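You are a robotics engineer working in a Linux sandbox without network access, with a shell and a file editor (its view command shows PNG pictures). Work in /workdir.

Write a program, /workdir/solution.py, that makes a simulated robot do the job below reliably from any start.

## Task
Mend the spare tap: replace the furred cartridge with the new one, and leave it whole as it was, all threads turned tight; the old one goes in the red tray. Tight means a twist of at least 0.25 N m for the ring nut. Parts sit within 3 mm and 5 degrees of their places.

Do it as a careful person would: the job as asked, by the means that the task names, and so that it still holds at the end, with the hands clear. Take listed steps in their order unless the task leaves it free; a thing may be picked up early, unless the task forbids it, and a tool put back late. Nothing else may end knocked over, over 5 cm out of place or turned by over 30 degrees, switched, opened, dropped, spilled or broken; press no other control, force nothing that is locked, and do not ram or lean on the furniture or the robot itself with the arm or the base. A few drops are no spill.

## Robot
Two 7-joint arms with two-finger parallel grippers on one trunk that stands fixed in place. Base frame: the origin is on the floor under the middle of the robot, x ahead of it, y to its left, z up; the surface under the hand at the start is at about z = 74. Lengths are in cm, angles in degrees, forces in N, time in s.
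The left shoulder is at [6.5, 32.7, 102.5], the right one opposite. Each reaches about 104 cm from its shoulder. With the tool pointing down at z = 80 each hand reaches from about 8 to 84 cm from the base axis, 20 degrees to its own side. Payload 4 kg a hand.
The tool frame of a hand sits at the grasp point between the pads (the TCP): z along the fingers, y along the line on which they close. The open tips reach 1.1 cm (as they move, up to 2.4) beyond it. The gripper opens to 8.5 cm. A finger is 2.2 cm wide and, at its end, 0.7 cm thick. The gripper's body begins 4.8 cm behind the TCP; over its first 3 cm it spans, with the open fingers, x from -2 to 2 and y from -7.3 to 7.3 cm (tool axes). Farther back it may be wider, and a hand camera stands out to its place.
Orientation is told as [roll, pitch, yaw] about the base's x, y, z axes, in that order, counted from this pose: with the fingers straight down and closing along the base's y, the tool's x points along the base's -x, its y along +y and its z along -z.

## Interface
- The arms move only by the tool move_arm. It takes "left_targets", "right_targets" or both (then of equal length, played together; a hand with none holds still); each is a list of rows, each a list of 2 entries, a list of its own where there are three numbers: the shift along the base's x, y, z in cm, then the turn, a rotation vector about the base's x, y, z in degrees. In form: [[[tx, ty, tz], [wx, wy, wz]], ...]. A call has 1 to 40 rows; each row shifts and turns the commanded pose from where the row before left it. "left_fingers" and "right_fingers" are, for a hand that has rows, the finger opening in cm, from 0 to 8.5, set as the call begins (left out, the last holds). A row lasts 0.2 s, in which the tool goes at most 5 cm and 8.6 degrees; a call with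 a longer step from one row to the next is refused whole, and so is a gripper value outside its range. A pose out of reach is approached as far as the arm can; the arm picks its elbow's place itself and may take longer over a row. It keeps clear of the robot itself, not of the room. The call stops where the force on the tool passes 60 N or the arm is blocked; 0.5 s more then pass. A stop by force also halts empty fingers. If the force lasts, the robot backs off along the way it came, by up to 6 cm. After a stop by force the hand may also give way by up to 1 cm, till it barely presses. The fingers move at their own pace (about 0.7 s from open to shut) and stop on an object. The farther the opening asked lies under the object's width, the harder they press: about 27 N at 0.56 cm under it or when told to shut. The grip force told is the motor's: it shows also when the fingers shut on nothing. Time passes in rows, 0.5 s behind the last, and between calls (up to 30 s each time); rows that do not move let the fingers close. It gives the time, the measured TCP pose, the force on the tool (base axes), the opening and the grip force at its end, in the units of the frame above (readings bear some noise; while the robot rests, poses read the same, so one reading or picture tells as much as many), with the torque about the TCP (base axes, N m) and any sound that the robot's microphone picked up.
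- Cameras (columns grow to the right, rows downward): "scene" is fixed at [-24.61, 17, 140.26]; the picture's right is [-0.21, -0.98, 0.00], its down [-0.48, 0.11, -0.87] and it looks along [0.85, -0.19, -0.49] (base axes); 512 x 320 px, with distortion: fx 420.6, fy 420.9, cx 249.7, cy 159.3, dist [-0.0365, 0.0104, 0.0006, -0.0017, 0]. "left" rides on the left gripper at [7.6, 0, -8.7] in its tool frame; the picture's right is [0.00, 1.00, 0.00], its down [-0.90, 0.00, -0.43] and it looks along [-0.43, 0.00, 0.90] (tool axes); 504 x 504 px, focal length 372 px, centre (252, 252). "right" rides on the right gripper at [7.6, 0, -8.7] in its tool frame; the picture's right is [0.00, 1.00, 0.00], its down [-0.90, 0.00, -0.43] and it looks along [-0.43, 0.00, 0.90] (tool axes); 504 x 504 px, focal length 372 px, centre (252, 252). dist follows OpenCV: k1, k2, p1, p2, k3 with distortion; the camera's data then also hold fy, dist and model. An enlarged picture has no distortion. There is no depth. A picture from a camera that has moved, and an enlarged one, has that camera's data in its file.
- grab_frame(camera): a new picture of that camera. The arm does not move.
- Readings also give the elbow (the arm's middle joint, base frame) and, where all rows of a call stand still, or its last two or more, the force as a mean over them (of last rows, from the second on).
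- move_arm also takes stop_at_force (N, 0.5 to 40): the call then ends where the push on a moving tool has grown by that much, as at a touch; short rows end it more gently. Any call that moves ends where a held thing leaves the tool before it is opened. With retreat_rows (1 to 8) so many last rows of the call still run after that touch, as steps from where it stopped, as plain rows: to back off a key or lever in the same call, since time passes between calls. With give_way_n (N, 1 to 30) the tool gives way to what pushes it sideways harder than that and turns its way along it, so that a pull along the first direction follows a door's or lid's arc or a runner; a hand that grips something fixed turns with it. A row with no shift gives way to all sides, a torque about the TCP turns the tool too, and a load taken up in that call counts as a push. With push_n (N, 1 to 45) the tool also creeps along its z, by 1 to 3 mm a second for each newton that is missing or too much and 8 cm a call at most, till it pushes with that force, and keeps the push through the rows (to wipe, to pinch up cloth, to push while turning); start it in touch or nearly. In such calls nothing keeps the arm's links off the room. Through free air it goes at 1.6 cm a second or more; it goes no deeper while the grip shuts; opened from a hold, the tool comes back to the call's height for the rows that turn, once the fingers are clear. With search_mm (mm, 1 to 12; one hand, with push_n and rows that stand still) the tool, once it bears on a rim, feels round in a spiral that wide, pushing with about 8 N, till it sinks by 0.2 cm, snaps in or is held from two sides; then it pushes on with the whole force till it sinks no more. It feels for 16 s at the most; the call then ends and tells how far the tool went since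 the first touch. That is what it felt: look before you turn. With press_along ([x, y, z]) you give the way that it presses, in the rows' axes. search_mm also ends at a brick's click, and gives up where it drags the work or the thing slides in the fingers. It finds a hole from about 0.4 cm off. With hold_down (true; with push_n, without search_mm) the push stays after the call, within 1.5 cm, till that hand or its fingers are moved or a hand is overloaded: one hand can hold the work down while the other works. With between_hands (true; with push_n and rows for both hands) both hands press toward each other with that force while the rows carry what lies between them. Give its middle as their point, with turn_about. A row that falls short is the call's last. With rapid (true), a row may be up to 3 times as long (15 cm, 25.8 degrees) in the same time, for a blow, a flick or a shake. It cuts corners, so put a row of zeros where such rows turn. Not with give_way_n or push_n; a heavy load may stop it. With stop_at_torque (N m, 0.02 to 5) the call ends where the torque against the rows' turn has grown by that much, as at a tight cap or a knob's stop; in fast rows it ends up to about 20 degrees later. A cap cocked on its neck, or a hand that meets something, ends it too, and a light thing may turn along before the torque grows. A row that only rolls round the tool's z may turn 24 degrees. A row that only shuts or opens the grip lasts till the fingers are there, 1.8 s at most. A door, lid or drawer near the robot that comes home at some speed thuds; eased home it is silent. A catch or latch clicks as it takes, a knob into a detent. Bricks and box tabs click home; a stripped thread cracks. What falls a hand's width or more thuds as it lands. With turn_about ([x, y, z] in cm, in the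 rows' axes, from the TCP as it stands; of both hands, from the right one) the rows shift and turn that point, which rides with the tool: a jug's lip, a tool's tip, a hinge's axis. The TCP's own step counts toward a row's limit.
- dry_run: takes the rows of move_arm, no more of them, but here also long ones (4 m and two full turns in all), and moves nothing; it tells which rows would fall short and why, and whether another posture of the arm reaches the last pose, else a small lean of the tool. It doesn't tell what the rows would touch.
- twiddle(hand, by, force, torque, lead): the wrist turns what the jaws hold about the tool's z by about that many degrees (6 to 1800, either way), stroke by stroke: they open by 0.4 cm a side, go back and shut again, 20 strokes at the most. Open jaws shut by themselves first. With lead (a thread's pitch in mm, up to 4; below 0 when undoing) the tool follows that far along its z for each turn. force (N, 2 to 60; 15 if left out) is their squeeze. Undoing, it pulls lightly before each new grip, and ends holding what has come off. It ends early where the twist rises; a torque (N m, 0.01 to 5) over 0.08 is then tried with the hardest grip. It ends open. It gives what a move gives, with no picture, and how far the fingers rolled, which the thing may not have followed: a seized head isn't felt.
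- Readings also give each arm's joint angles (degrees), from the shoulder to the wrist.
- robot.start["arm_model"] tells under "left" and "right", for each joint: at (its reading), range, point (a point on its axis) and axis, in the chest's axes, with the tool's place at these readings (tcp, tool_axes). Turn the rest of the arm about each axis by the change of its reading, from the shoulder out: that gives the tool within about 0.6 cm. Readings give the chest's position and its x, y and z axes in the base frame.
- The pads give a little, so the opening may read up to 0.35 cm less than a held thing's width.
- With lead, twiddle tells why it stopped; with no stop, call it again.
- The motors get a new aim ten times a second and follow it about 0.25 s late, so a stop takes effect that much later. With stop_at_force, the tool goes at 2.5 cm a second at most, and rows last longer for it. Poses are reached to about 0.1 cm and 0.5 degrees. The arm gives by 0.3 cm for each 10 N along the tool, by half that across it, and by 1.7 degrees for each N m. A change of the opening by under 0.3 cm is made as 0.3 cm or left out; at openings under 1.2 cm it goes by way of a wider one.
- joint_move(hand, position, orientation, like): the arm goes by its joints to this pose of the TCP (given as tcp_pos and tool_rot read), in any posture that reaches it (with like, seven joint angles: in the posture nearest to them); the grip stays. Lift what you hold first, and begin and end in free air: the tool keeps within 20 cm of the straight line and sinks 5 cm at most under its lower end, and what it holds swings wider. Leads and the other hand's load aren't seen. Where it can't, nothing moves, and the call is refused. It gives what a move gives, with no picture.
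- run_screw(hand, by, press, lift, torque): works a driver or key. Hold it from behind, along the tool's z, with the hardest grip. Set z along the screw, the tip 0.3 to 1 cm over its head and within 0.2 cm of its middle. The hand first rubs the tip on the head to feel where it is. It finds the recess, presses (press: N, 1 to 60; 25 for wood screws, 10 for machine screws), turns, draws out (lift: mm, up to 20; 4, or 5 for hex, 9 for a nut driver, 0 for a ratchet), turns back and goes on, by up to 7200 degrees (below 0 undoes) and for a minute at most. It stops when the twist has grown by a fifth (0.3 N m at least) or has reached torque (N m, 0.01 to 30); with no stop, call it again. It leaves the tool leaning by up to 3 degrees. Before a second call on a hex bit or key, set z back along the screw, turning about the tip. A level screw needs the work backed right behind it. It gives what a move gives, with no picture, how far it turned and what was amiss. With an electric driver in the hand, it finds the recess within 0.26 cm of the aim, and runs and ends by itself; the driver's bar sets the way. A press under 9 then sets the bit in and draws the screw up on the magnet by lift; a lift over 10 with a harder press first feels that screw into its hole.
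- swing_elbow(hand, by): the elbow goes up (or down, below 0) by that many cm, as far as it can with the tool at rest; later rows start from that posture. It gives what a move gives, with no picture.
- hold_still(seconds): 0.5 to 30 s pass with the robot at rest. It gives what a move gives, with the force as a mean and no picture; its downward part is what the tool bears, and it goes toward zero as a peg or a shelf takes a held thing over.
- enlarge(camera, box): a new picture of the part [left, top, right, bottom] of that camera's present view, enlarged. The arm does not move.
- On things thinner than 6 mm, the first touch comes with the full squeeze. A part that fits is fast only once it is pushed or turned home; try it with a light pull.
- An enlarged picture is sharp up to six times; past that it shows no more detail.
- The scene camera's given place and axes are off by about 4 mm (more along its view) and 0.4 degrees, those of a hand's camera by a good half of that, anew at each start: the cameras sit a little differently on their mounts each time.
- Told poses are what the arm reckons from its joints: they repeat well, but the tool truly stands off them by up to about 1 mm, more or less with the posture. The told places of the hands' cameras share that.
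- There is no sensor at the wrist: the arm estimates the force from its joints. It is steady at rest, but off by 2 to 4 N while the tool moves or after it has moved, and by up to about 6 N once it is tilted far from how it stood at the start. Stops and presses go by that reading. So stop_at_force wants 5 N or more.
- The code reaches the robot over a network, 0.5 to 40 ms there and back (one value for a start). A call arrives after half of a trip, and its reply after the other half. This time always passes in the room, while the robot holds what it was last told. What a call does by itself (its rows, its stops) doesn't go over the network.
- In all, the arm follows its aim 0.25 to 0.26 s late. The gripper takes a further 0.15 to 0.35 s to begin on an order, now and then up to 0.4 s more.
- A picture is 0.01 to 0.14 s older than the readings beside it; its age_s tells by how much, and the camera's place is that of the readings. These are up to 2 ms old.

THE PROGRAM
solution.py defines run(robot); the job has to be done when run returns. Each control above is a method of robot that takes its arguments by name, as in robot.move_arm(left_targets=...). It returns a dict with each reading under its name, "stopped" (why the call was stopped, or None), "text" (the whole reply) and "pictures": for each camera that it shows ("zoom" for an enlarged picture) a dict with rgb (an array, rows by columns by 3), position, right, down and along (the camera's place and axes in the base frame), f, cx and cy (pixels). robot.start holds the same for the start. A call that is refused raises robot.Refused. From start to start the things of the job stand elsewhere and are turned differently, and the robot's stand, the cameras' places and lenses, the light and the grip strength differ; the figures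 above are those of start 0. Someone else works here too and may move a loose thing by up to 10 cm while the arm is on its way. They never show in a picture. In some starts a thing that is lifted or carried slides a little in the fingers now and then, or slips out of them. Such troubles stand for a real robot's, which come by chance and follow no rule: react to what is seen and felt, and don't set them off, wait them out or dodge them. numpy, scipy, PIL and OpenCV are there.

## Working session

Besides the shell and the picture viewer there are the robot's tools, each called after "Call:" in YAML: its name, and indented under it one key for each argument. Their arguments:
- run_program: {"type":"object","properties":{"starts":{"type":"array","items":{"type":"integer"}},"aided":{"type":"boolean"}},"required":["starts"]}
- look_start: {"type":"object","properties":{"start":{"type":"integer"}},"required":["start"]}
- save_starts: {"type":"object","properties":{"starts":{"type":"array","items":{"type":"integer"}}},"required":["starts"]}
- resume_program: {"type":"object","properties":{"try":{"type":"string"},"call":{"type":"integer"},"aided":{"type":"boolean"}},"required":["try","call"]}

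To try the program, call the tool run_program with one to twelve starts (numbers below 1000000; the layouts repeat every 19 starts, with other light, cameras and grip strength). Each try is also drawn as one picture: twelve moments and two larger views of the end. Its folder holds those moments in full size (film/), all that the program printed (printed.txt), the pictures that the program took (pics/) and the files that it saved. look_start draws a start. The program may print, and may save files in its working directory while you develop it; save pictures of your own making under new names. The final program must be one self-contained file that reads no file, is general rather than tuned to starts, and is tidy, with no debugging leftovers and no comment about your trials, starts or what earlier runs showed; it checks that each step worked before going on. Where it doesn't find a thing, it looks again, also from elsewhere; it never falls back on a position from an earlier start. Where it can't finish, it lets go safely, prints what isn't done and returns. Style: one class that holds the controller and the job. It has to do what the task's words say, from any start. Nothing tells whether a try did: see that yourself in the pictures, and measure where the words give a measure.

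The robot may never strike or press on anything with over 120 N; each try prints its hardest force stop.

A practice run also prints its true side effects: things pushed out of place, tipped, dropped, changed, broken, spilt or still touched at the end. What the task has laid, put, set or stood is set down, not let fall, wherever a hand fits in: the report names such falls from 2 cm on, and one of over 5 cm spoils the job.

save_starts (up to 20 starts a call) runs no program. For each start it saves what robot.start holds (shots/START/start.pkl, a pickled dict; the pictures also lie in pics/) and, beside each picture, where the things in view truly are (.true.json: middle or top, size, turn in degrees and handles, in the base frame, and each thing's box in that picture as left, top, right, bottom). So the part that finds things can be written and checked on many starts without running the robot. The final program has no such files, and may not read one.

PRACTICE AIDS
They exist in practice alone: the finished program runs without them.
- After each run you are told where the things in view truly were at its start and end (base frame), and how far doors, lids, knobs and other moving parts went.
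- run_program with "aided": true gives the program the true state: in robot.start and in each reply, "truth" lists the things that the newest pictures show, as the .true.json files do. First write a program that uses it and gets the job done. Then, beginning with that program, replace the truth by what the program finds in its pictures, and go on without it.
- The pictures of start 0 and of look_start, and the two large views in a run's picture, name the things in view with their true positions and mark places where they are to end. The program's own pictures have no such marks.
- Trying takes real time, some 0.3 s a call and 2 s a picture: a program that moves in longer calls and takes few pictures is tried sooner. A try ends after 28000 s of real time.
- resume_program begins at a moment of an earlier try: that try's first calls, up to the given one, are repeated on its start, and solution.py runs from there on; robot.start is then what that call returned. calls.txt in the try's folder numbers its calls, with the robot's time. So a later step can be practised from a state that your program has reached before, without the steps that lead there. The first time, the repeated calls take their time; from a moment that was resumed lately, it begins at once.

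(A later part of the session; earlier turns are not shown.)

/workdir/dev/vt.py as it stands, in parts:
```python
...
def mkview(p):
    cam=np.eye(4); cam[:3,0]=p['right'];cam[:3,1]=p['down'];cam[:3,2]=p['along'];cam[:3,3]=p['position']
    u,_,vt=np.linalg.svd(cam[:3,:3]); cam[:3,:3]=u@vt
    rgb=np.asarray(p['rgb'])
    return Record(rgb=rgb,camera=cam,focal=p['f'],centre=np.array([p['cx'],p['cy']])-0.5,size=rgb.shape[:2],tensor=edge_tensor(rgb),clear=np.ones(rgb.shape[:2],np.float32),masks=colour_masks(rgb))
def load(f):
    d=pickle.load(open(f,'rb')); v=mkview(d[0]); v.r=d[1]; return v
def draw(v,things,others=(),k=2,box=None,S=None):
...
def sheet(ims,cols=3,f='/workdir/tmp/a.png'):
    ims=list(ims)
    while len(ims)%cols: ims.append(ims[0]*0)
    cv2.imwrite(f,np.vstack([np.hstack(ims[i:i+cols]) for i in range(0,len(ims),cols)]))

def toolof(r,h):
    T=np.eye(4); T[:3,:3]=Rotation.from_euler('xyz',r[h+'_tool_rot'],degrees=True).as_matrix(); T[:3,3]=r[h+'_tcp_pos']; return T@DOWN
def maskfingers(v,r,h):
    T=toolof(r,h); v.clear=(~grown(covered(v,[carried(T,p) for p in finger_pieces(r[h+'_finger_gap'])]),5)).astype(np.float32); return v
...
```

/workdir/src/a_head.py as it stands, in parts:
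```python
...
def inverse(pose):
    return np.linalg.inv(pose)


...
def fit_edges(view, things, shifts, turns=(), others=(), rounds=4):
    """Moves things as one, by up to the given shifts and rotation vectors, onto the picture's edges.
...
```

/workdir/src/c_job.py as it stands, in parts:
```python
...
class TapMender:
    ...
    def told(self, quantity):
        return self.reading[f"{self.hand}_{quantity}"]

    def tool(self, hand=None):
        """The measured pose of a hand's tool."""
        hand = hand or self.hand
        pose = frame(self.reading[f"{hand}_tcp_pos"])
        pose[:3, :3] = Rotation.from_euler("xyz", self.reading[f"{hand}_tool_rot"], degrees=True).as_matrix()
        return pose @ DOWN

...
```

View /workdir/tmp/a.png

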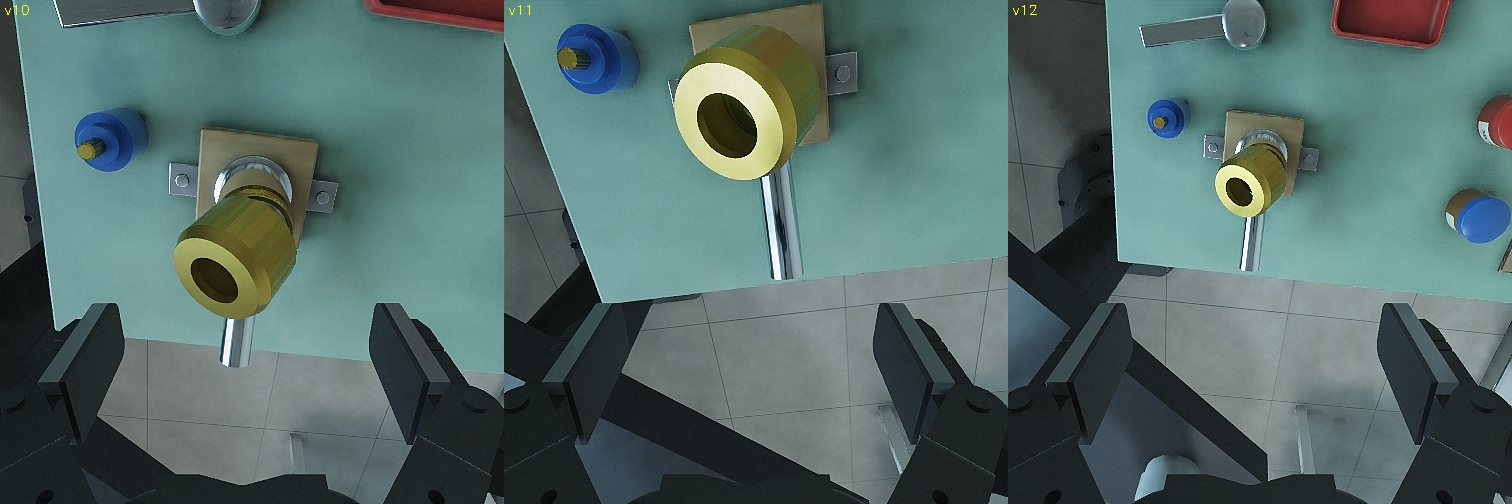

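```bash
cd /workdir; grep -E '# (tap|grip|ontap)' runs/021_start1/log.txt | cut -c1-210; grep -A4 'insert lever' runs/021_start1/log.txt | grep -E 'fit_lever|insert' | cut -c1-200;  grep -E '# (grip lever|ontap lever)' runs/021_start9/log.txt | cut -c1-210; python3 -c "
import pickle
for i in range(19):
    s=pickle.load(open(f'shots/{i}/start.pkl','rb'))
    import numpy as np
    print(i,[ (np.round(np.array(s['pictures'][h]['position'])-s[h+'_tcp_pos'],2).tolist(),s['pictures'][h]['f']) for h in ('left','right')],end='; ')
" | cut -c1-700
```

```text
  # tap [58.33  0.47] yaws [-135.3] mount [-0.    0.27 -0.57] [-0.09 -0.   -0.  ] res [[0.02, 0.01, -0.06]] true [58.1, 0.1, 83.3]
  # tap [58.01  0.11] yaws [-135.3, -133.6] mount [-0.08 -0.09 -0.88] [ 0.05 -0.02  0.  ] res [[-0.01, -0.01, 0.04], [-0.05, 0.02, -0.13]] true [58.1, 0.1, 83.3]
  # tap [58.01  0.12] yaws [-135.3, -133.6, -135.3] mount [-0.08 -0.08 -0.95] [ 0.03 -0.02  0.01] res [[-0.02, -0.02, 0.11], [-0.03, 0.0, -0.06], [-0.01, -0.05, -0.16]] true [58.1, 0.1, 83.3]
  # ontap lever at [57.96  0.1  85.17] yaw -134.7 tilt 0 err [-0.1   0.01 -0.18] eyaw 0.3 [0.71 0.82] 
  # grip lever at [64.07 10.51 77.28] yaw -178.8 tilt 0 err [-0.03 -0.06  0.03] eyaw 1.2 [0.64] in tool [-0.02 -0.04  2.33]
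  # ontap ring nut at [58.    0.12 81.7 ] yaw -134.7 tilt 0 err [-0.1   0.02  0.05] [0.73 0.64] 
  # grip ring nut at [46.26  0.04 77.57] yaw 90.4 tilt 0 err [-0.04  0.04  0.22] [0.74] in tool [0.1  0.01 2.44]
  # ontap old cartridge at [58.07  0.17 80.34] yaw -134.7 tilt 0 err [-0.03  0.07 -0.06] [0.6  0.73] 
  # grip old cartridge at [76.41  4.47 77.51] yaw -104.4 tilt 0 err [0.02 0.06 0.11] [0.63] in tool [-0.94 -0.04  5.  ]
  # grip new cartridge at [58.02  0.17 83.55] yaw 0.4 tilt 0 err [-0.08  0.05  0.05] [0.7] in tool [-0.52 -0.03  5.09]
  # ontap new cartridge at [57.99  0.05 80.34] yaw -134.7 tilt 0 err [-0.11  0.05 -0.06] [0.65 0.71] 
  # grip ring nut at [58.09  0.07 87.82] yaw 90.0 tilt 0 err [-0.   -0.03  0.17] [0.74] in tool [ 0.12 -0.02  2.54]
  # ontap ring nut at [57.99  0.12 81.7 ] yaw -134.7 tilt 0 err [-0.11  0.02  0.05] [0.74 0.59] 
  # grip lever at [58.08  0.18 88.19] yaw -135.7 tilt 0 err [-0.03  0.03  0.03] eyaw -0.7 [0.68] in tool [ 0.12 -0.03  2.54]
  # ontap lever at [58.06  0.12 85.5 ] yaw -134.7 tilt 0 err [-0.01  0.13 -0.05] eyaw -0.7 [0.73 0.82] 
  # grip lever at [57.92  0.07 88.22] yaw -134.5 tilt 0 err [-0.03  0.07  0.07] eyaw -0.5 [0.67] in tool [-0.08 -0.07  2.51]
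  # ontap lever at [58.06  0.09 85.5 ] yaw -134.7 tilt 0 err [-0.01  0.11 -0.05] eyaw 0.3 [0.73 0.81] 
  # grip lever at [57.96  0.08 88.19] yaw -134.1 tilt 0 err [0.02 0.07 0.04] eyaw -0.1 [0.68] in tool [ 0.1  -0.05  2.47]
  # ontap lever at [58.04  0.14 85.47] yaw -134.7 tilt 0 err [-0.02  0.06 -0.08] eyaw 0.3 [0.73 0.81] 
  # grip lever at [57.87  0.22 88.12] yaw -134.4 tilt 0 err [-0.07  0.02  0.07] eyaw -0.4 ttilt 1 [0.68] in tool [ 0.01 -0.03  2.55]
  # ontap lever at [58.06  0.15 85.5 ] yaw -134.7 tilt 0 err [-0.01  0.06  0.15] eyaw -0.7 [0.74 0.81] 
  # insert lever -0.02
242  398.5 fit_lever/rise           l [58.02, -0.04, 88.09] [0.1, -0.2, -132.4] F [-1.6, 0.5, 14.6] Mz -0.07 g 4.2 J57 -60.5 -48.3 E [27, 1, 120] 
  # insert lever -0.03
261  427.0 fit_lever/rise           l [58.16, 0.09, 88.07] [0.1, 0.2, -135.3] F [-3.0, 1.4, 15.0] Mz -0.05 g 4.2 J57 -59.6 -45.6 E [27, 1, 120] 
  # insert lever -0.05
280  454.7 fit_lever/rise           l [58.05, -0.01, 88.0] [0.1, 0.1, -135.3] F [-1.5, -5.2, 14.6] Mz 0.0 g 4.2 J57 -58.3 -46.1 E [27, 1, 121] 
  # insert lever -0.04
299  482.9 fit_lever/rise           l [58.03, 0.04, 87.98] [0.6, 0.5, -135.3] F [-0.4, -1.8, 17.8] Mz 0.03 g 4.2 J57 -58.2 -45.7 E [26, 1, 121] >> heard: snap
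  # ontap lever at [45.91 -3.89 85.3 ] yaw -90.0 tilt 0 err [-0.09  0.01 -0.05] eyaw 0.0 [0.68 0.74] 
  # grip lever at [54.94  3.94 77.02] yaw 120.7 tilt 0 err [-0.14  0.04 -0.13] eyaw 0.7 [0.59] in tool [-0.08  0.08  2.57]
  # grip lever at [45.66 -4.01 87.92] yaw -91.6 tilt 0 err [-0.13 -0.09 -0.11] eyaw -0.6 [0.66] in tool [ 0.02 -0.15  2.61]
  # grip lever at [45.89 -3.66 88.18] yaw -89.5 tilt 0 err [-0.17  0.04  0.02] eyaw -0.5 [0.7] in tool [ 0.14 -0.15  2.47]
  # ontap lever at [45.92 -3.92 85.28] yaw -89.0 tilt 0 err [-0.12 -0.02 -0.07] eyaw 0.0 [0.7  0.77] 
0 [([-7.52, 0.06, 8.75], 372.1), ([-7.48, 0.07, 8.64], 372.1)]; 1 [([-7.6, 0.11, 8.74], 372.1), ([-7.57, 0.13, 8.64], 372.1)]; 2 [([-7.67, 0.03, 8.74], 372.1), ([-7.65, 0.07, 8.66], 372.1)]; 3 [([-7.67, -0.04, 8.74], 372.1), ([-7.67, 0.0, 8.63], 372.1)]; 4 [([-7.6, -0.07, 8.77], 372.1), ([-7.66, -0.08, 8.63], 372.1)]; 5 [([-7.63, -0.02, 8.74], 372.1), ([-7.67, -0.01, 8.63], 372.1)]; 6 [([-7.49, 0.02, 8.72], 372.1), ([-7.46, -0.04, 8.65], 372.1)]; 7 [([-7.53, 0.06, 8.74], 372.1), ([-7.52, 0.08, 8.66], 372.1)]; 8 [([-7.67, -0.08, 8.76], 372.1), ([-7.69, -0.01, 8.63], 372.1)]; 9 [([-7.65, 0.01, 8.78], 372.1), ([-7.68, 0.0, 8.64], 372.1)]; 10 [([-7.47, 0.05, 8.77], 372.1), ([-7.46, 0.02, 8.6], 3
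```

```bash
cd /workdir; cat >> dev/vt.py <<'E'
np.set_printoptions(suppress=True,precision=2,linewidth=200)
TN={'lever':'tap lever','ring nut':'ring nut','old cartridge':'old cartridge','new cartridge':'new cartridge','tray':'red tray'}
MID={'lever':(3.5,0,2.05),'ring nut':(0,0,1.65),'old cartridge':(0,0,3.4),'new cartridge':(0,0,3.4),'tray':(0,0,0.4)}
def lv(f,mount=None):
    d=pickle.load(open(f,'rb')); p=dict(d['pic']); p['rgb']=cv2.imread(f[:-3]+'png')[...,::-1].copy()
    v=mkview(p); v.told=v.camera.copy(); v.camera=v.told@(d['mount'] if mount is None else mount); v.d=Record(**d); v.tool=toolof(d['r'],d['hand']); v.f=f
    if d['who']!='measure_grip': maskfingers(v,d['r'],d['hand'])
    return v
def meta(f): return Record(**pickle.load(open(f,'rb')))
E
cat > tmp/t3.py <<'E'
exec(open('/workdir/dev/vt.py').read())
ims=[]
for f in sorted(glob.glob('runs/021_start9/v*.pkl'))[2::4]:
    v=lv(f); print(f[-7:-4],(inverse(v.tool)@v.told)[:3,3],v.d.r['right_tool_rot'])
for f in sorted(glob.glob('runs/021_start[19]/v*.pkl')):
    d=meta(f)
    if d.who!='measure_grip' or (d.held=='lever' and 'start1' in f and len([1 for i in ims])>4): continue
    v=lv(f); pose=v.tool@d.grip; al=pose[:3,2]; ac=np.cross(v.tool[:3,1],al); tu=[al]*(d.held=='lever')
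    pose,_=fit_edges(v,[(d.held,pose)],[.7*ac,.9*al],[14*t for t in tu]); pose,s=fit_edges(v,[(d.held,pose)],[.12*ac,.12*al,.12*v.tool[:3,1]],[2*t for t in tu])
    if d.held=='lever' or len(ims)<4: ims.append(draw(v,[(d.held,pose)],box=(252,350,155) if d.held=='lever' else None))
sheet(ims[:1]+ims[2:4]+ims[-3:])
E
python3 tmp/t3.py
```

```text
v03 [ 7.67 -0.05 -8.62] [-0.1, 0.0, -33.7]
v07 [ 7.54  0.1  -8.62] [0.1, 0.1, 120.3]
v11 [ 7.48 -0.05 -8.62] [-0.2, -0.4, -158.4]
v15 [ 7.47  0.05 -8.65] [-0.1, 0.1, 166.9]
v19 [ 7.45  0.05 -8.66] [0.0, -0.3, 165.0]
v23 [ 7.46  0.03 -8.65] [0.2, 0.0, 164.9]
v27 [ 7.63 -0.1  -8.64] [-0.1, -0.1, -58.0]
v31 [ 7.58 -0.14 -8.62] [-0.3, -0.1, -87.3]
```

View /workdir/tmp/a.png

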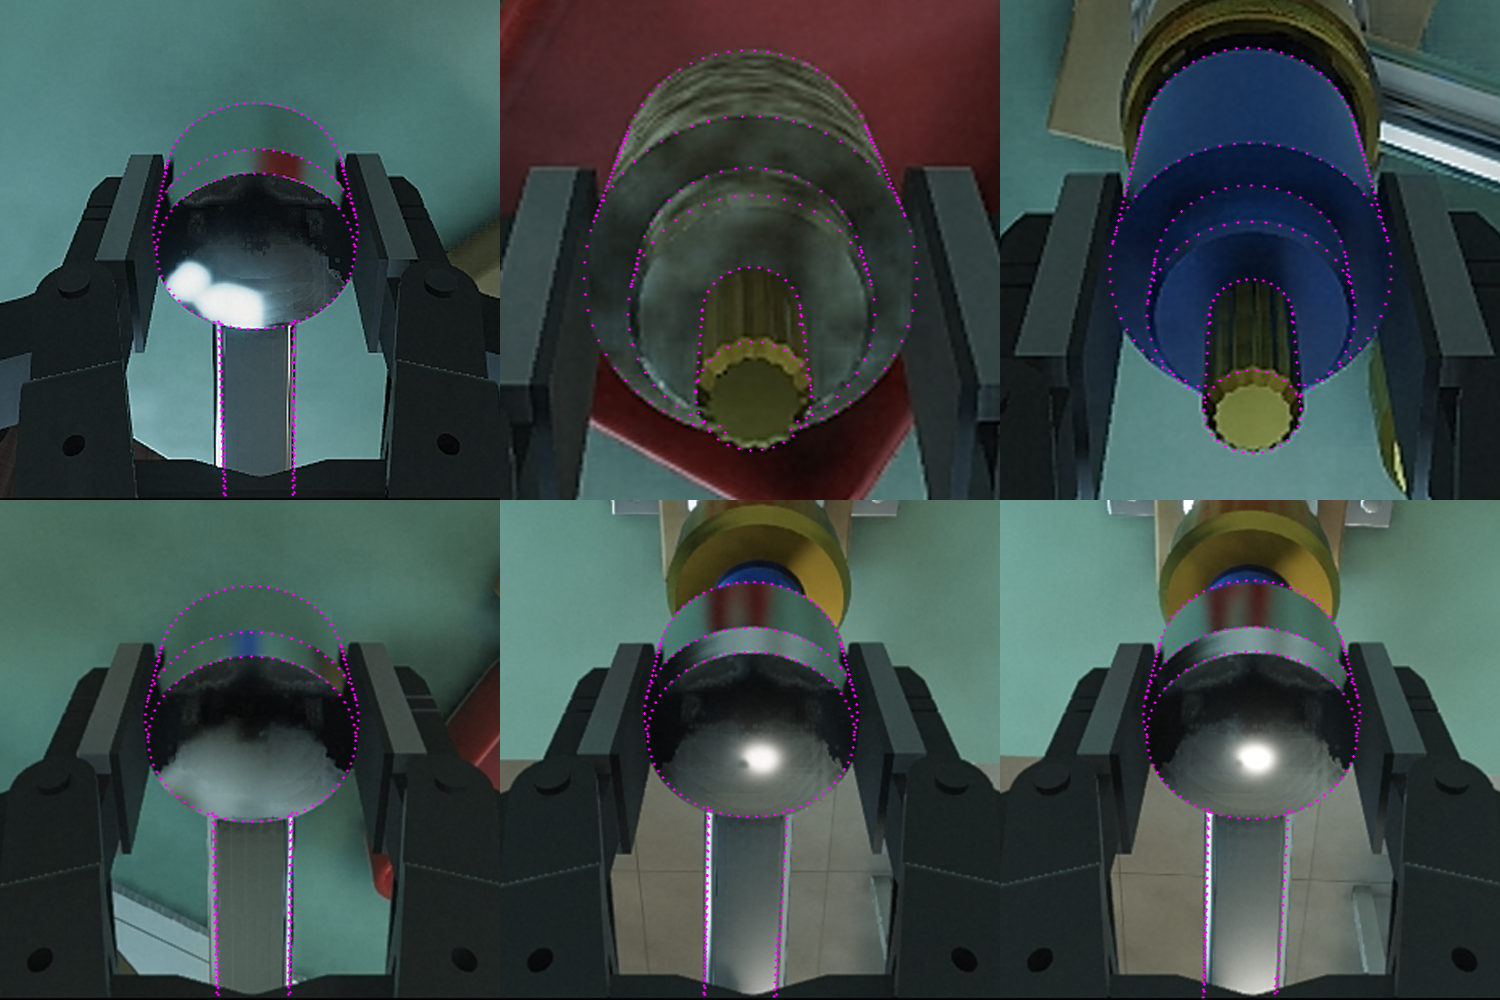

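```bash
cd /workdir && ls && wc -l src/* dev/* && cat src/a_head.py
```

```text
dev
pics
runs
shots
solution.py
src
start0
tmp
  242 src/a_head.py
  124 src/b_find.py
  672 src/c_job.py
   64 dev/base.py
   72 dev/base2.py
    2 dev/build.sh
    2 dev/last.sh
    9 dev/mk.sh
    9 dev/mont.py
   46 dev/vt.py
   49 dev/wrap.py
 1291 total
"""Mends the spare tap: lever off, ring nut off, old cartridge into the red tray,
new cartridge in, ring nut on and tight, lever back on as it pointed before.

Lengths are in cm and angles in degrees. A pose is a 4 x 4 matrix in the base frame. A part's
own frame lies in the middle of its underside, with z along its axis and x along its handle.
"""
from itertools import product
from types import SimpleNamespace as Record

import cv2
import numpy as np
from scipy.spatial.transform import Rotation

TABLE = 74.0
X, Y, Z = np.eye(3)
SIDE = {"left": 1, "right": -1}


# ---------------------------------------------------------------- poses

def frame(position=(0, 0, 0), turn=(0, 0, 0)):
    """The pose with this position and this rotation vector."""
    pose = np.eye(4)
    pose[:3, :3] = Rotation.from_rotvec(np.array(turn, float), degrees=True).as_matrix()
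    pose[:3, 3] = position
    return pose


def shifted(pose, shift):
    return frame(shift) @ pose


def carried(pose, points):
    return np.asarray(points, float) @ pose[:3, :3].T + pose[:3, 3]


def inverse(pose):
    return np.linalg.inv(pose)


def bearing(vector):
    return float(np.degrees(np.arctan2(vector[1], vector[0])))


def heading(angle):
    return np.array([np.cos(np.radians(angle)), np.sin(np.radians(angle)), 0.0])


def wrapped(angle, period=360):
    return (angle + period / 2) % period - period / 2


def apart(a, b):
    """The level distance between two points."""
    return float(np.hypot(a[0] - b[0], a[1] - b[1]))


def tilt(pose):
    return float(np.degrees(np.arccos(np.clip(pose[2, 2], -1, 1))))


# ---------------------------------------------------------------- shapes

def shape(colour, profile=(), bars=()):
    """A turned body, given as its closed (radius, height) profile, with boxes (pose, size) on it."""
    section = np.zeros((600, 200), np.uint8)
    if profile:
        mirrored = [(-r, z) for r, z in profile]
        for half in (profile, mirrored):
            cv2.fillPoly(section, [np.round((np.array(half) + (0.2, 0.2)) * 50).astype(np.int32)], 1)
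    return Record(colour=colour, profile=list(profile), bars=list(bars),
                  section=cv2.erode(section, np.ones((5, 5), np.uint8)) > 0)


CARTRIDGE = [(0, 0), (1.75, 0), (1.75, 4.0), (1.2, 4.0), (1.2, 5.0), (0.48, 5.0), (0.48, 6.8), (0, 6.8)]
SHAPES = {
    "new cartridge": shape("blue", CARTRIDGE),
    "old cartridge": shape("grey", CARTRIDGE),
    "stem": shape("brass", [(0, 5.0), (0.48, 5.0), (0.48, 6.8), (0, 6.8)]),
    "ring nut": shape("brass", [(2.15, 0), (2.55, 0), (2.55, 2.7), (2.25, 3.3), (1.3, 3.3), (1.3, 2.2), (2.15, 2.2)]),
    "lever": shape("grey", [(0.6, 0), (2.1, 0), (2.1, 2.0), (1.95, 2.6), (0, 3.0), (0, 1.8), (0.6, 1.8)],
                   [(frame((5.3, 0, 3.1), -12 * Y), (7.6, 1.6, 0.5))]),
    "tray": shape("red", bars=[(frame((0, 0, 1.1)), (10.0, 8.5, 2.2))]),
    "base": shape("wood", bars=[(frame((0, 0, 0.6)), (8.0, 8.0, 1.2))]),
    "body": shape("grey", [(0, 1.2), (2.75, 1.2), (2.75, 1.6), (2.25, 1.6), (2.25, 7.6), (2.1, 7.6), (2.1, 8.6),
                           (1.8, 8.6), (1.8, 6.4), (0, 6.4)],
                  [(frame((6.3, 0, 5.45), -14 * Y), (9.6, 1.7, 1.7))]),
}
CORNERS = np.array(list(product((-0.5, 0.5), repeat=3)))


def ring(radius, height, count):
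    angle = np.arange(count) * 2 * np.pi / count
    return np.stack([radius * np.cos(angle), radius * np.sin(angle), np.full(count, height)], 1)


def convex_pieces(form):
    """Point sets whose hulls together fill a shape."""
    bands = zip(form.profile, form.profile[1:])
    return ([np.vstack([ring(*a, 28), ring(*b, 28)]) for a, b in bands if a[1] < b[1]]
            + [carried(pose, CORNERS * size) for pose, size in form.bars])


def inside(form, points):
    radius = np.hypot(points[..., 0], points[..., 1])
    rows = np.clip(np.round((points[..., 2] + 0.2) * 50), 0, 599).astype(int)
    within = form.section[rows, np.clip(np.round((radius + 0.2) * 50), 0, 199).astype(int)]
    for pose, size in form.bars:
        within = within | (np.abs(carried(inverse(pose), points)) < np.array(size) / 2 - 0.04).all(-1)
    return within


def edges(form, eye):
    """Points and directions along a shape's creases and along its outline as seen from eye."""
    points, directions = [], []

    def line(a, b):
        count = int(np.linalg.norm(b - a) / 0.2) + 2
        points.append(np.linspace(a, b, count))
        directions.append(np.tile((b - a) / np.linalg.norm(b - a), (count, 1)))

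    for (r, z), (r_next, z_next) in zip(form.profile, form.profile[1:] + form.profile[:1]):
        if r > 0:
            points.append(ring(r, z, int(20 + 24 * r)))
            directions.append(np.cross(Z, points[-1]) / r)
        if r == r_next and z < z_next and 0 < r < np.hypot(*eye[:2]):
            for side in (-1, 1):
                rim = r * heading(bearing(eye) + side * np.degrees(np.arccos(r / np.hypot(*eye[:2]))))
                line(rim + z * Z, rim + z_next * Z)
    for pose, size in form.bars:
        corners = carried(pose, CORNERS * size)
        for corner, bit in product(range(8), (1, 2, 4)):
            if not corner & bit:
                line(corners[corner], corners[corner | bit])
    return np.vstack(points), np.vstack(directions)


# ---------------------------------------------------------------- pictures

def project(view, points):
    local = (np.asarray(points) - view.camera[:3, 3]) @ view.camera[:3, :3]
    return view.focal * local[..., :2] / np.maximum(local[..., 2:], 1.0) + view.centre


def back_project(view, pixel, height):
    """The point at this height that a pixel shows."""
    ray = view.camera[:3, :3] @ np.append((np.asarray(pixel) - view.centre) / view.focal, 1)
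    return view.camera[:3, 3] + ray * (height - view.camera[2, 3]) / min(ray[2], -0.05)


def covered(view, pieces):
    """The pixels that these convex point sets cover."""
    mask = np.zeros(view.size, np.uint8)
    for points in pieces:
        pixels = np.round(np.clip(project(view, points), -3000, 3000) * 8).astype(np.int32)
        cv2.fillConvexPoly(mask, cv2.convexHull(pixels), 1, shift=3)
    return mask > 0


def silhouette(view, things):
    return covered(view, [carried(pose, piece) for name, pose in things for piece in convex_pieces(SHAPES[name])])


def grown(mask, pixels):
    return cv2.dilate(mask.astype(np.uint8), cv2.getStructuringElement(cv2.MORPH_ELLIPSE, (2 * pixels + 1,) * 2)) > 0


def sampled(image, pixels):
    """The image's values at an array (rows, columns, 2) of places; zero outside it."""
    return cv2.remap(image, pixels.astype(np.float32), None, cv2.INTER_LINEAR, borderMode=cv2.BORDER_CONSTANT)


def colour_masks(rgb):
    """Sorts the pixels by colour, with the green of the table as the reference for the light's cast."""
    level = np.log(cv2.GaussianBlur(rgb.astype(np.float32), (0, 0), 1.0) + 8)
    red, blue = level[..., 0] - level[..., 1], level[..., 2] - level[..., 1]
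    green = (red < -0.22) & (blue > -0.35) & (blue < 0.15) & (level[..., 1] > 4)
    enough = green.mean() > 0.03
    red = red - (np.median(red[green]) if enough else -0.36)
    blue = blue - (np.median(blue[green]) if enough else -0.06)
    return {"table": (red < 0.13) & (np.abs(blue) < 0.2) & (level[..., 1] > 3.7),
            "blue": (blue > 0.35) & (red < 0.15),
            "brass": (blue < -0.5) & (red < 0.8),
            "wood": (blue < -0.15) & (red > 0.25) & (red < 0.8),
            "red": red > 0.85,
            "grey": (red > 0.13) & (red < 0.6) & (np.abs(blue) < 0.35)}


def edge_tensor(rgb):
    level = cv2.GaussianBlur(np.log(rgb.astype(np.float32) + 20), (0, 0), 0.9)
    across, down = (cv2.Scharr(level, -1, *order, scale=1 / 32) for order in ((1, 0), (0, 1)))
    return np.dstack([(across * across).sum(2), (across * down).sum(2), (down * down).sum(2)])


def visible_edges(view, things, others=()):
    """The edge points of these things that the camera sees, with their normals in the picture."""
    eye = view.camera[:3, 3]
    found = [(pose, *edges(SHAPES[name], carried(inverse(pose), eye))) for name, pose in things]
    points = np.vstack([carried(pose, local) for pose, local, _ in found])
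    directions = np.vstack([along @ pose[:3, :3].T for pose, _, along in found])
    rays = (eye - points) / np.linalg.norm(eye - points, axis=1, keepdims=True)
    steps = points[:, None] + rays[:, None] * (np.linspace(0.25, 3.7, 36) ** 2)[:, None]
    pixels = project(view, points)
    seen = sampled(view.clear, pixels[None])[0] > 0.99
    for name, pose in [*things, *others]:
        seen &= ~inside(SHAPES[name], carried(inverse(pose), steps)).any(1)
    tangents = (project(view, points + 0.01 * directions) - pixels)[seen]
    normals = tangents[:, ::-1] * (1, -1) / (np.linalg.norm(tangents, axis=1, keepdims=True) + 1e-9)
    return points[seen], normals


def edge_support(view, points, normals):
    """For each row of points: how well the picture bears out edges there, from 0 to 1."""
    xx, xy, yy = np.moveaxis(sampled(view.tensor, project(view, points)), -1, 0)
    normal = xx * normals[:, 0] ** 2 + 2 * xy * normals[:, 0] * normals[:, 1] + yy * normals[:, 1] ** 2
    strength = np.sqrt(np.maximum(normal - 4 * (xx + yy - normal), 0))
    return (strength / (strength + 0.04)).mean(1)


def fit_edges(view, things, shifts, turns=(), others=(), rounds=4):
    """Moves things as one, by up to the given shifts and rotation vectors, onto the picture's edges.

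    Returns the first thing's new pose and the support that the picture gives it.
    """
    moves = np.array([[*s, 0, 0, 0] for s in shifts] + [[0, 0, 0, *t] for t in turns], float)
    support, span = 0.0, 1.0
    for _ in range(rounds):
        points, normals = visible_edges(view, things, others)
        if len(points) < 30:
            return things[0][1], 0.0
        origin = things[0][1][:3, 3]
        effects = moves[:, None, :3] + np.cross(np.radians(moves[:, None, 3:]), points - origin)
        reaches = [np.abs(((project(view, points + e) - project(view, points)) * normals).sum(1)).mean() for e in effects]
        counts = np.clip(np.ceil(np.array(reaches) * span / 1.2), 2, 0.5 * 9000 ** (1 / len(moves))).astype(int)
        amounts = span * np.array(list(product(*[np.linspace(-1, 1, 2 * n + 1) for n in counts])))
        scores = np.concatenate([edge_support(view, points + np.tensordot(part, effects, 1), normals)
                                 for part in np.array_split(amounts, len(amounts) // 1000 + 1)])
        move, support = amounts[scores.argmax()] @ moves, float(scores.max())
        change = frame(origin + move[:3], move[3:]) @ frame(-origin)
        things = [(name, change @ pose) for name, pose in things]
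        span *= min(0.45, 1.6 / counts.min())
    return things[0][1], support
```

```bash
cd /workdir && cat src/b_find.py
```

```text
# ---------------------------------------------------------------- finding things

def top_view(x, y, rows, columns):
    """A view straight down on a patch of the table, at four pixels to the centimetre."""
    return Record(camera=frame((x, y, TABLE + 1e4), 180 * X), focal=4e4, size=(rows, columns),
                  centre=np.array([columns // 2, rows // 2]))


PLAN = top_view(55, 0, 400, 360)
STAMP = top_view(0, 0, 91, 91)
GRID = np.dstack([*np.meshgrid(55 + (np.arange(360) - 180) / 4, (200 - np.arange(400)) / 4), np.zeros((400, 360))])
UPRIGHT = frame(TABLE * Z)


def rectified(view, image, height):
    """The picture laid out on the plan, as if all that it shows were at this height."""
    return sampled(image.astype(np.float32), project(view, GRID + height * Z))


def finger_pieces(gap):
    """Convex point sets in the tool's frame that hold the fingers and the palm."""
    tip, inner = 2.45 - 1.35 * (gap / 8.5) ** 2.8, gap / 2
    levels = [[(1.1, inner, inner + 0.7, tip), (1.1, inner, inner + 0.7, tip - 3.8)],
              [(0.7, inner + 0.5, inner + 1.2, tip - 1.5), (1.0, inner + 0.5, inner + 1.9, tip - 4.2)],
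              [(1.2, inner + 0.2, inner + 2.2, tip - 4.8), (1.7, 1.0, 6.4 + gap / 10, -5.5)]]
    fingers = [np.array([(x * half, side * y, z) for half, *across, z in piece for y in across for x in (-1, 1)])
               for piece in levels for side in (-1, 1)]
    return fingers + [CORNERS * (3.0, 8.0, 1.0) - 5.7 * Z]


def share(mask, region):
    return float(mask[region].mean()) if region.any() else 0.0


def likeness(view, name, pose, others=()):
    """How well the colours in and around a thing's outline fit it, and how much of it is in sight."""
    whole = silhouette(view, [(name, pose)])
    free = (view.clear > 0) & ~silhouette(view, others)
    body, around = whole & free, grown(whole, 9) & ~grown(whole, 3) & free
    colour = SHAPES[name].colour
    ground = view.masks["table"] | (view.masks["red"] & (colour != "red"))
    fit = -0.7 * share(~ground, around)
    if name.endswith("cartridge"):
        stem = silhouette(view, [("stem", pose)]) & free
        body &= ~stem
        fit -= max(0.0, 0.4 - share(view.masks["brass"] | view.masks["wood"], stem)) * (1 if stem.sum() > 150 else 0)
    fit += share(view.masks[colour], body)
    outline = project(view, carried(pose, np.vstack(convex_pieces(SHAPES[name]))))
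    framed = np.mean((outline >= 0).all(1) & (outline < view.size[::-1]).all(1))
    return fit, share(free, whole) * framed


def proposals(view, name, rest, yaws, free, count):
    """The poses where the outline of a thing resting so stands out best in its colour."""
    points = carried(rest, np.vstack(convex_pieces(SHAPES[name])))
    coloured = view.masks[SHAPES[name].colour]
    plan = rectified(view, (2.0 * coloured - 1) * free, np.median(points[:, 2]) + 0.4)
    layers = []
    for yaw in yaws:
        stamp = silhouette(STAMP, [(name, frame(turn=yaw * Z) @ rest)])
        around = grown(stamp, 5) & ~grown(stamp, 2)
        layers.append(cv2.filter2D(plan, -1, (stamp / stamp.sum() - 0.6 * around / around.sum()).astype(np.float32)))
    best, choice = np.max(layers, 0), np.argmax(layers, 0)
    poses = []
    while len(poses) < count and best.max() > 0.45:
        row, column = np.unravel_index(best.argmax(), best.shape)
        poses.append(frame(GRID[row, column], yaws[choice[row, column]] * Z) @ rest)
        cv2.circle(best, (int(column), int(row)), 16, 0, -1)
    return poses


def is_round(name, pose):
    """Whether a thing in this pose looks the same however it is turned on the table."""
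    return not SHAPES[name].bars and abs(pose[2, 2]) > 0.99


def match(view, name, pose, others):
    """Fits a loose thing near this pose. Returns the pose with its ratings, or None if it is not there."""
    pose, support = fit_edges(view, [(name, pose)], [1.1 * X, 1.1 * Y], [] if is_round(name, pose) else [9 * Z], others)
    colour, sight = likeness(view, name, pose, others)
    if colour > 0.35 and support > 0.3 and sight > 0.35:
        return Record(pose=pose, score=colour + 2 * support, colour=colour, support=support, sight=sight)
    return None


def find_thing(view, name, rests, others):
    """The best match in this picture for a loose thing in one of its resting poses, or None."""
    free = (view.clear > 0) & ~silhouette(view, others)
    matches = [match(view, name, pose, others) for rest in rests
               for pose in proposals(view, name, rest, [0] if is_round(name, rest) else range(0, 360, 10), free, 3)]
    return max(filter(None, matches), key=lambda found: found.score, default=None)


SEAT = {"base": 0.0, "body": 0.0, "old cartridge": 6.4, "new cartridge": 6.4, "ring nut": 7.7, "lever": 11.4}
WHOLE_TAP = ["base", "body", "ring nut", "lever"]


def assembled(tap, names):
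    return [(name, tap @ frame(SEAT[name] * Z)) for name in names]


def find_tap(view):
    """The pose of the whole tap in this picture, with x along its spout, or None."""
    brass = cv2.GaussianBlur(rectified(view, view.masks["brass"] * view.clear, TABLE + SEAT["ring nut"] + 2), (0, 0), 6)
    for _ in range(4):
        row, column = np.unravel_index(brass.argmax(), brass.shape)
        if brass[row, column] < 0.08:
            break
        cv2.circle(brass, (int(column), int(row)), 24, 0, -1)
        trials = [fit_edges(view, assembled(frame(GRID[row, column], yaw * Z) @ UPRIGHT, WHOLE_TAP),
                            [2.6 * X, 2.6 * Y], rounds=1) for yaw in range(0, 360, 12)]
        tap = max(trials, key=lambda trial: trial[1])[0]
        tap, support = fit_edges(view, assembled(tap, WHOLE_TAP), [0.9 * X, 0.9 * Y], [8 * Z])
        base, body, nut, lever = assembled(tap, WHOLE_TAP)
        wood = share(view.masks["wood"], silhouette(view, [base]) & ~silhouette(view, [body, nut, lever]))
        ring_seen = share(view.masks["brass"], silhouette(view, [nut]) & ~silhouette(view, [lever]))
        if wood > 0.35 and ring_seen > 0.25 and support > 0.4:
            return tap
    return None


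RESTS = {"tray": [UPRIGHT], "lever": [UPRIGHT], "ring nut": [UPRIGHT], "new cartridge": [UPRIGHT], "old cartridge": [UPRIGHT]}
```

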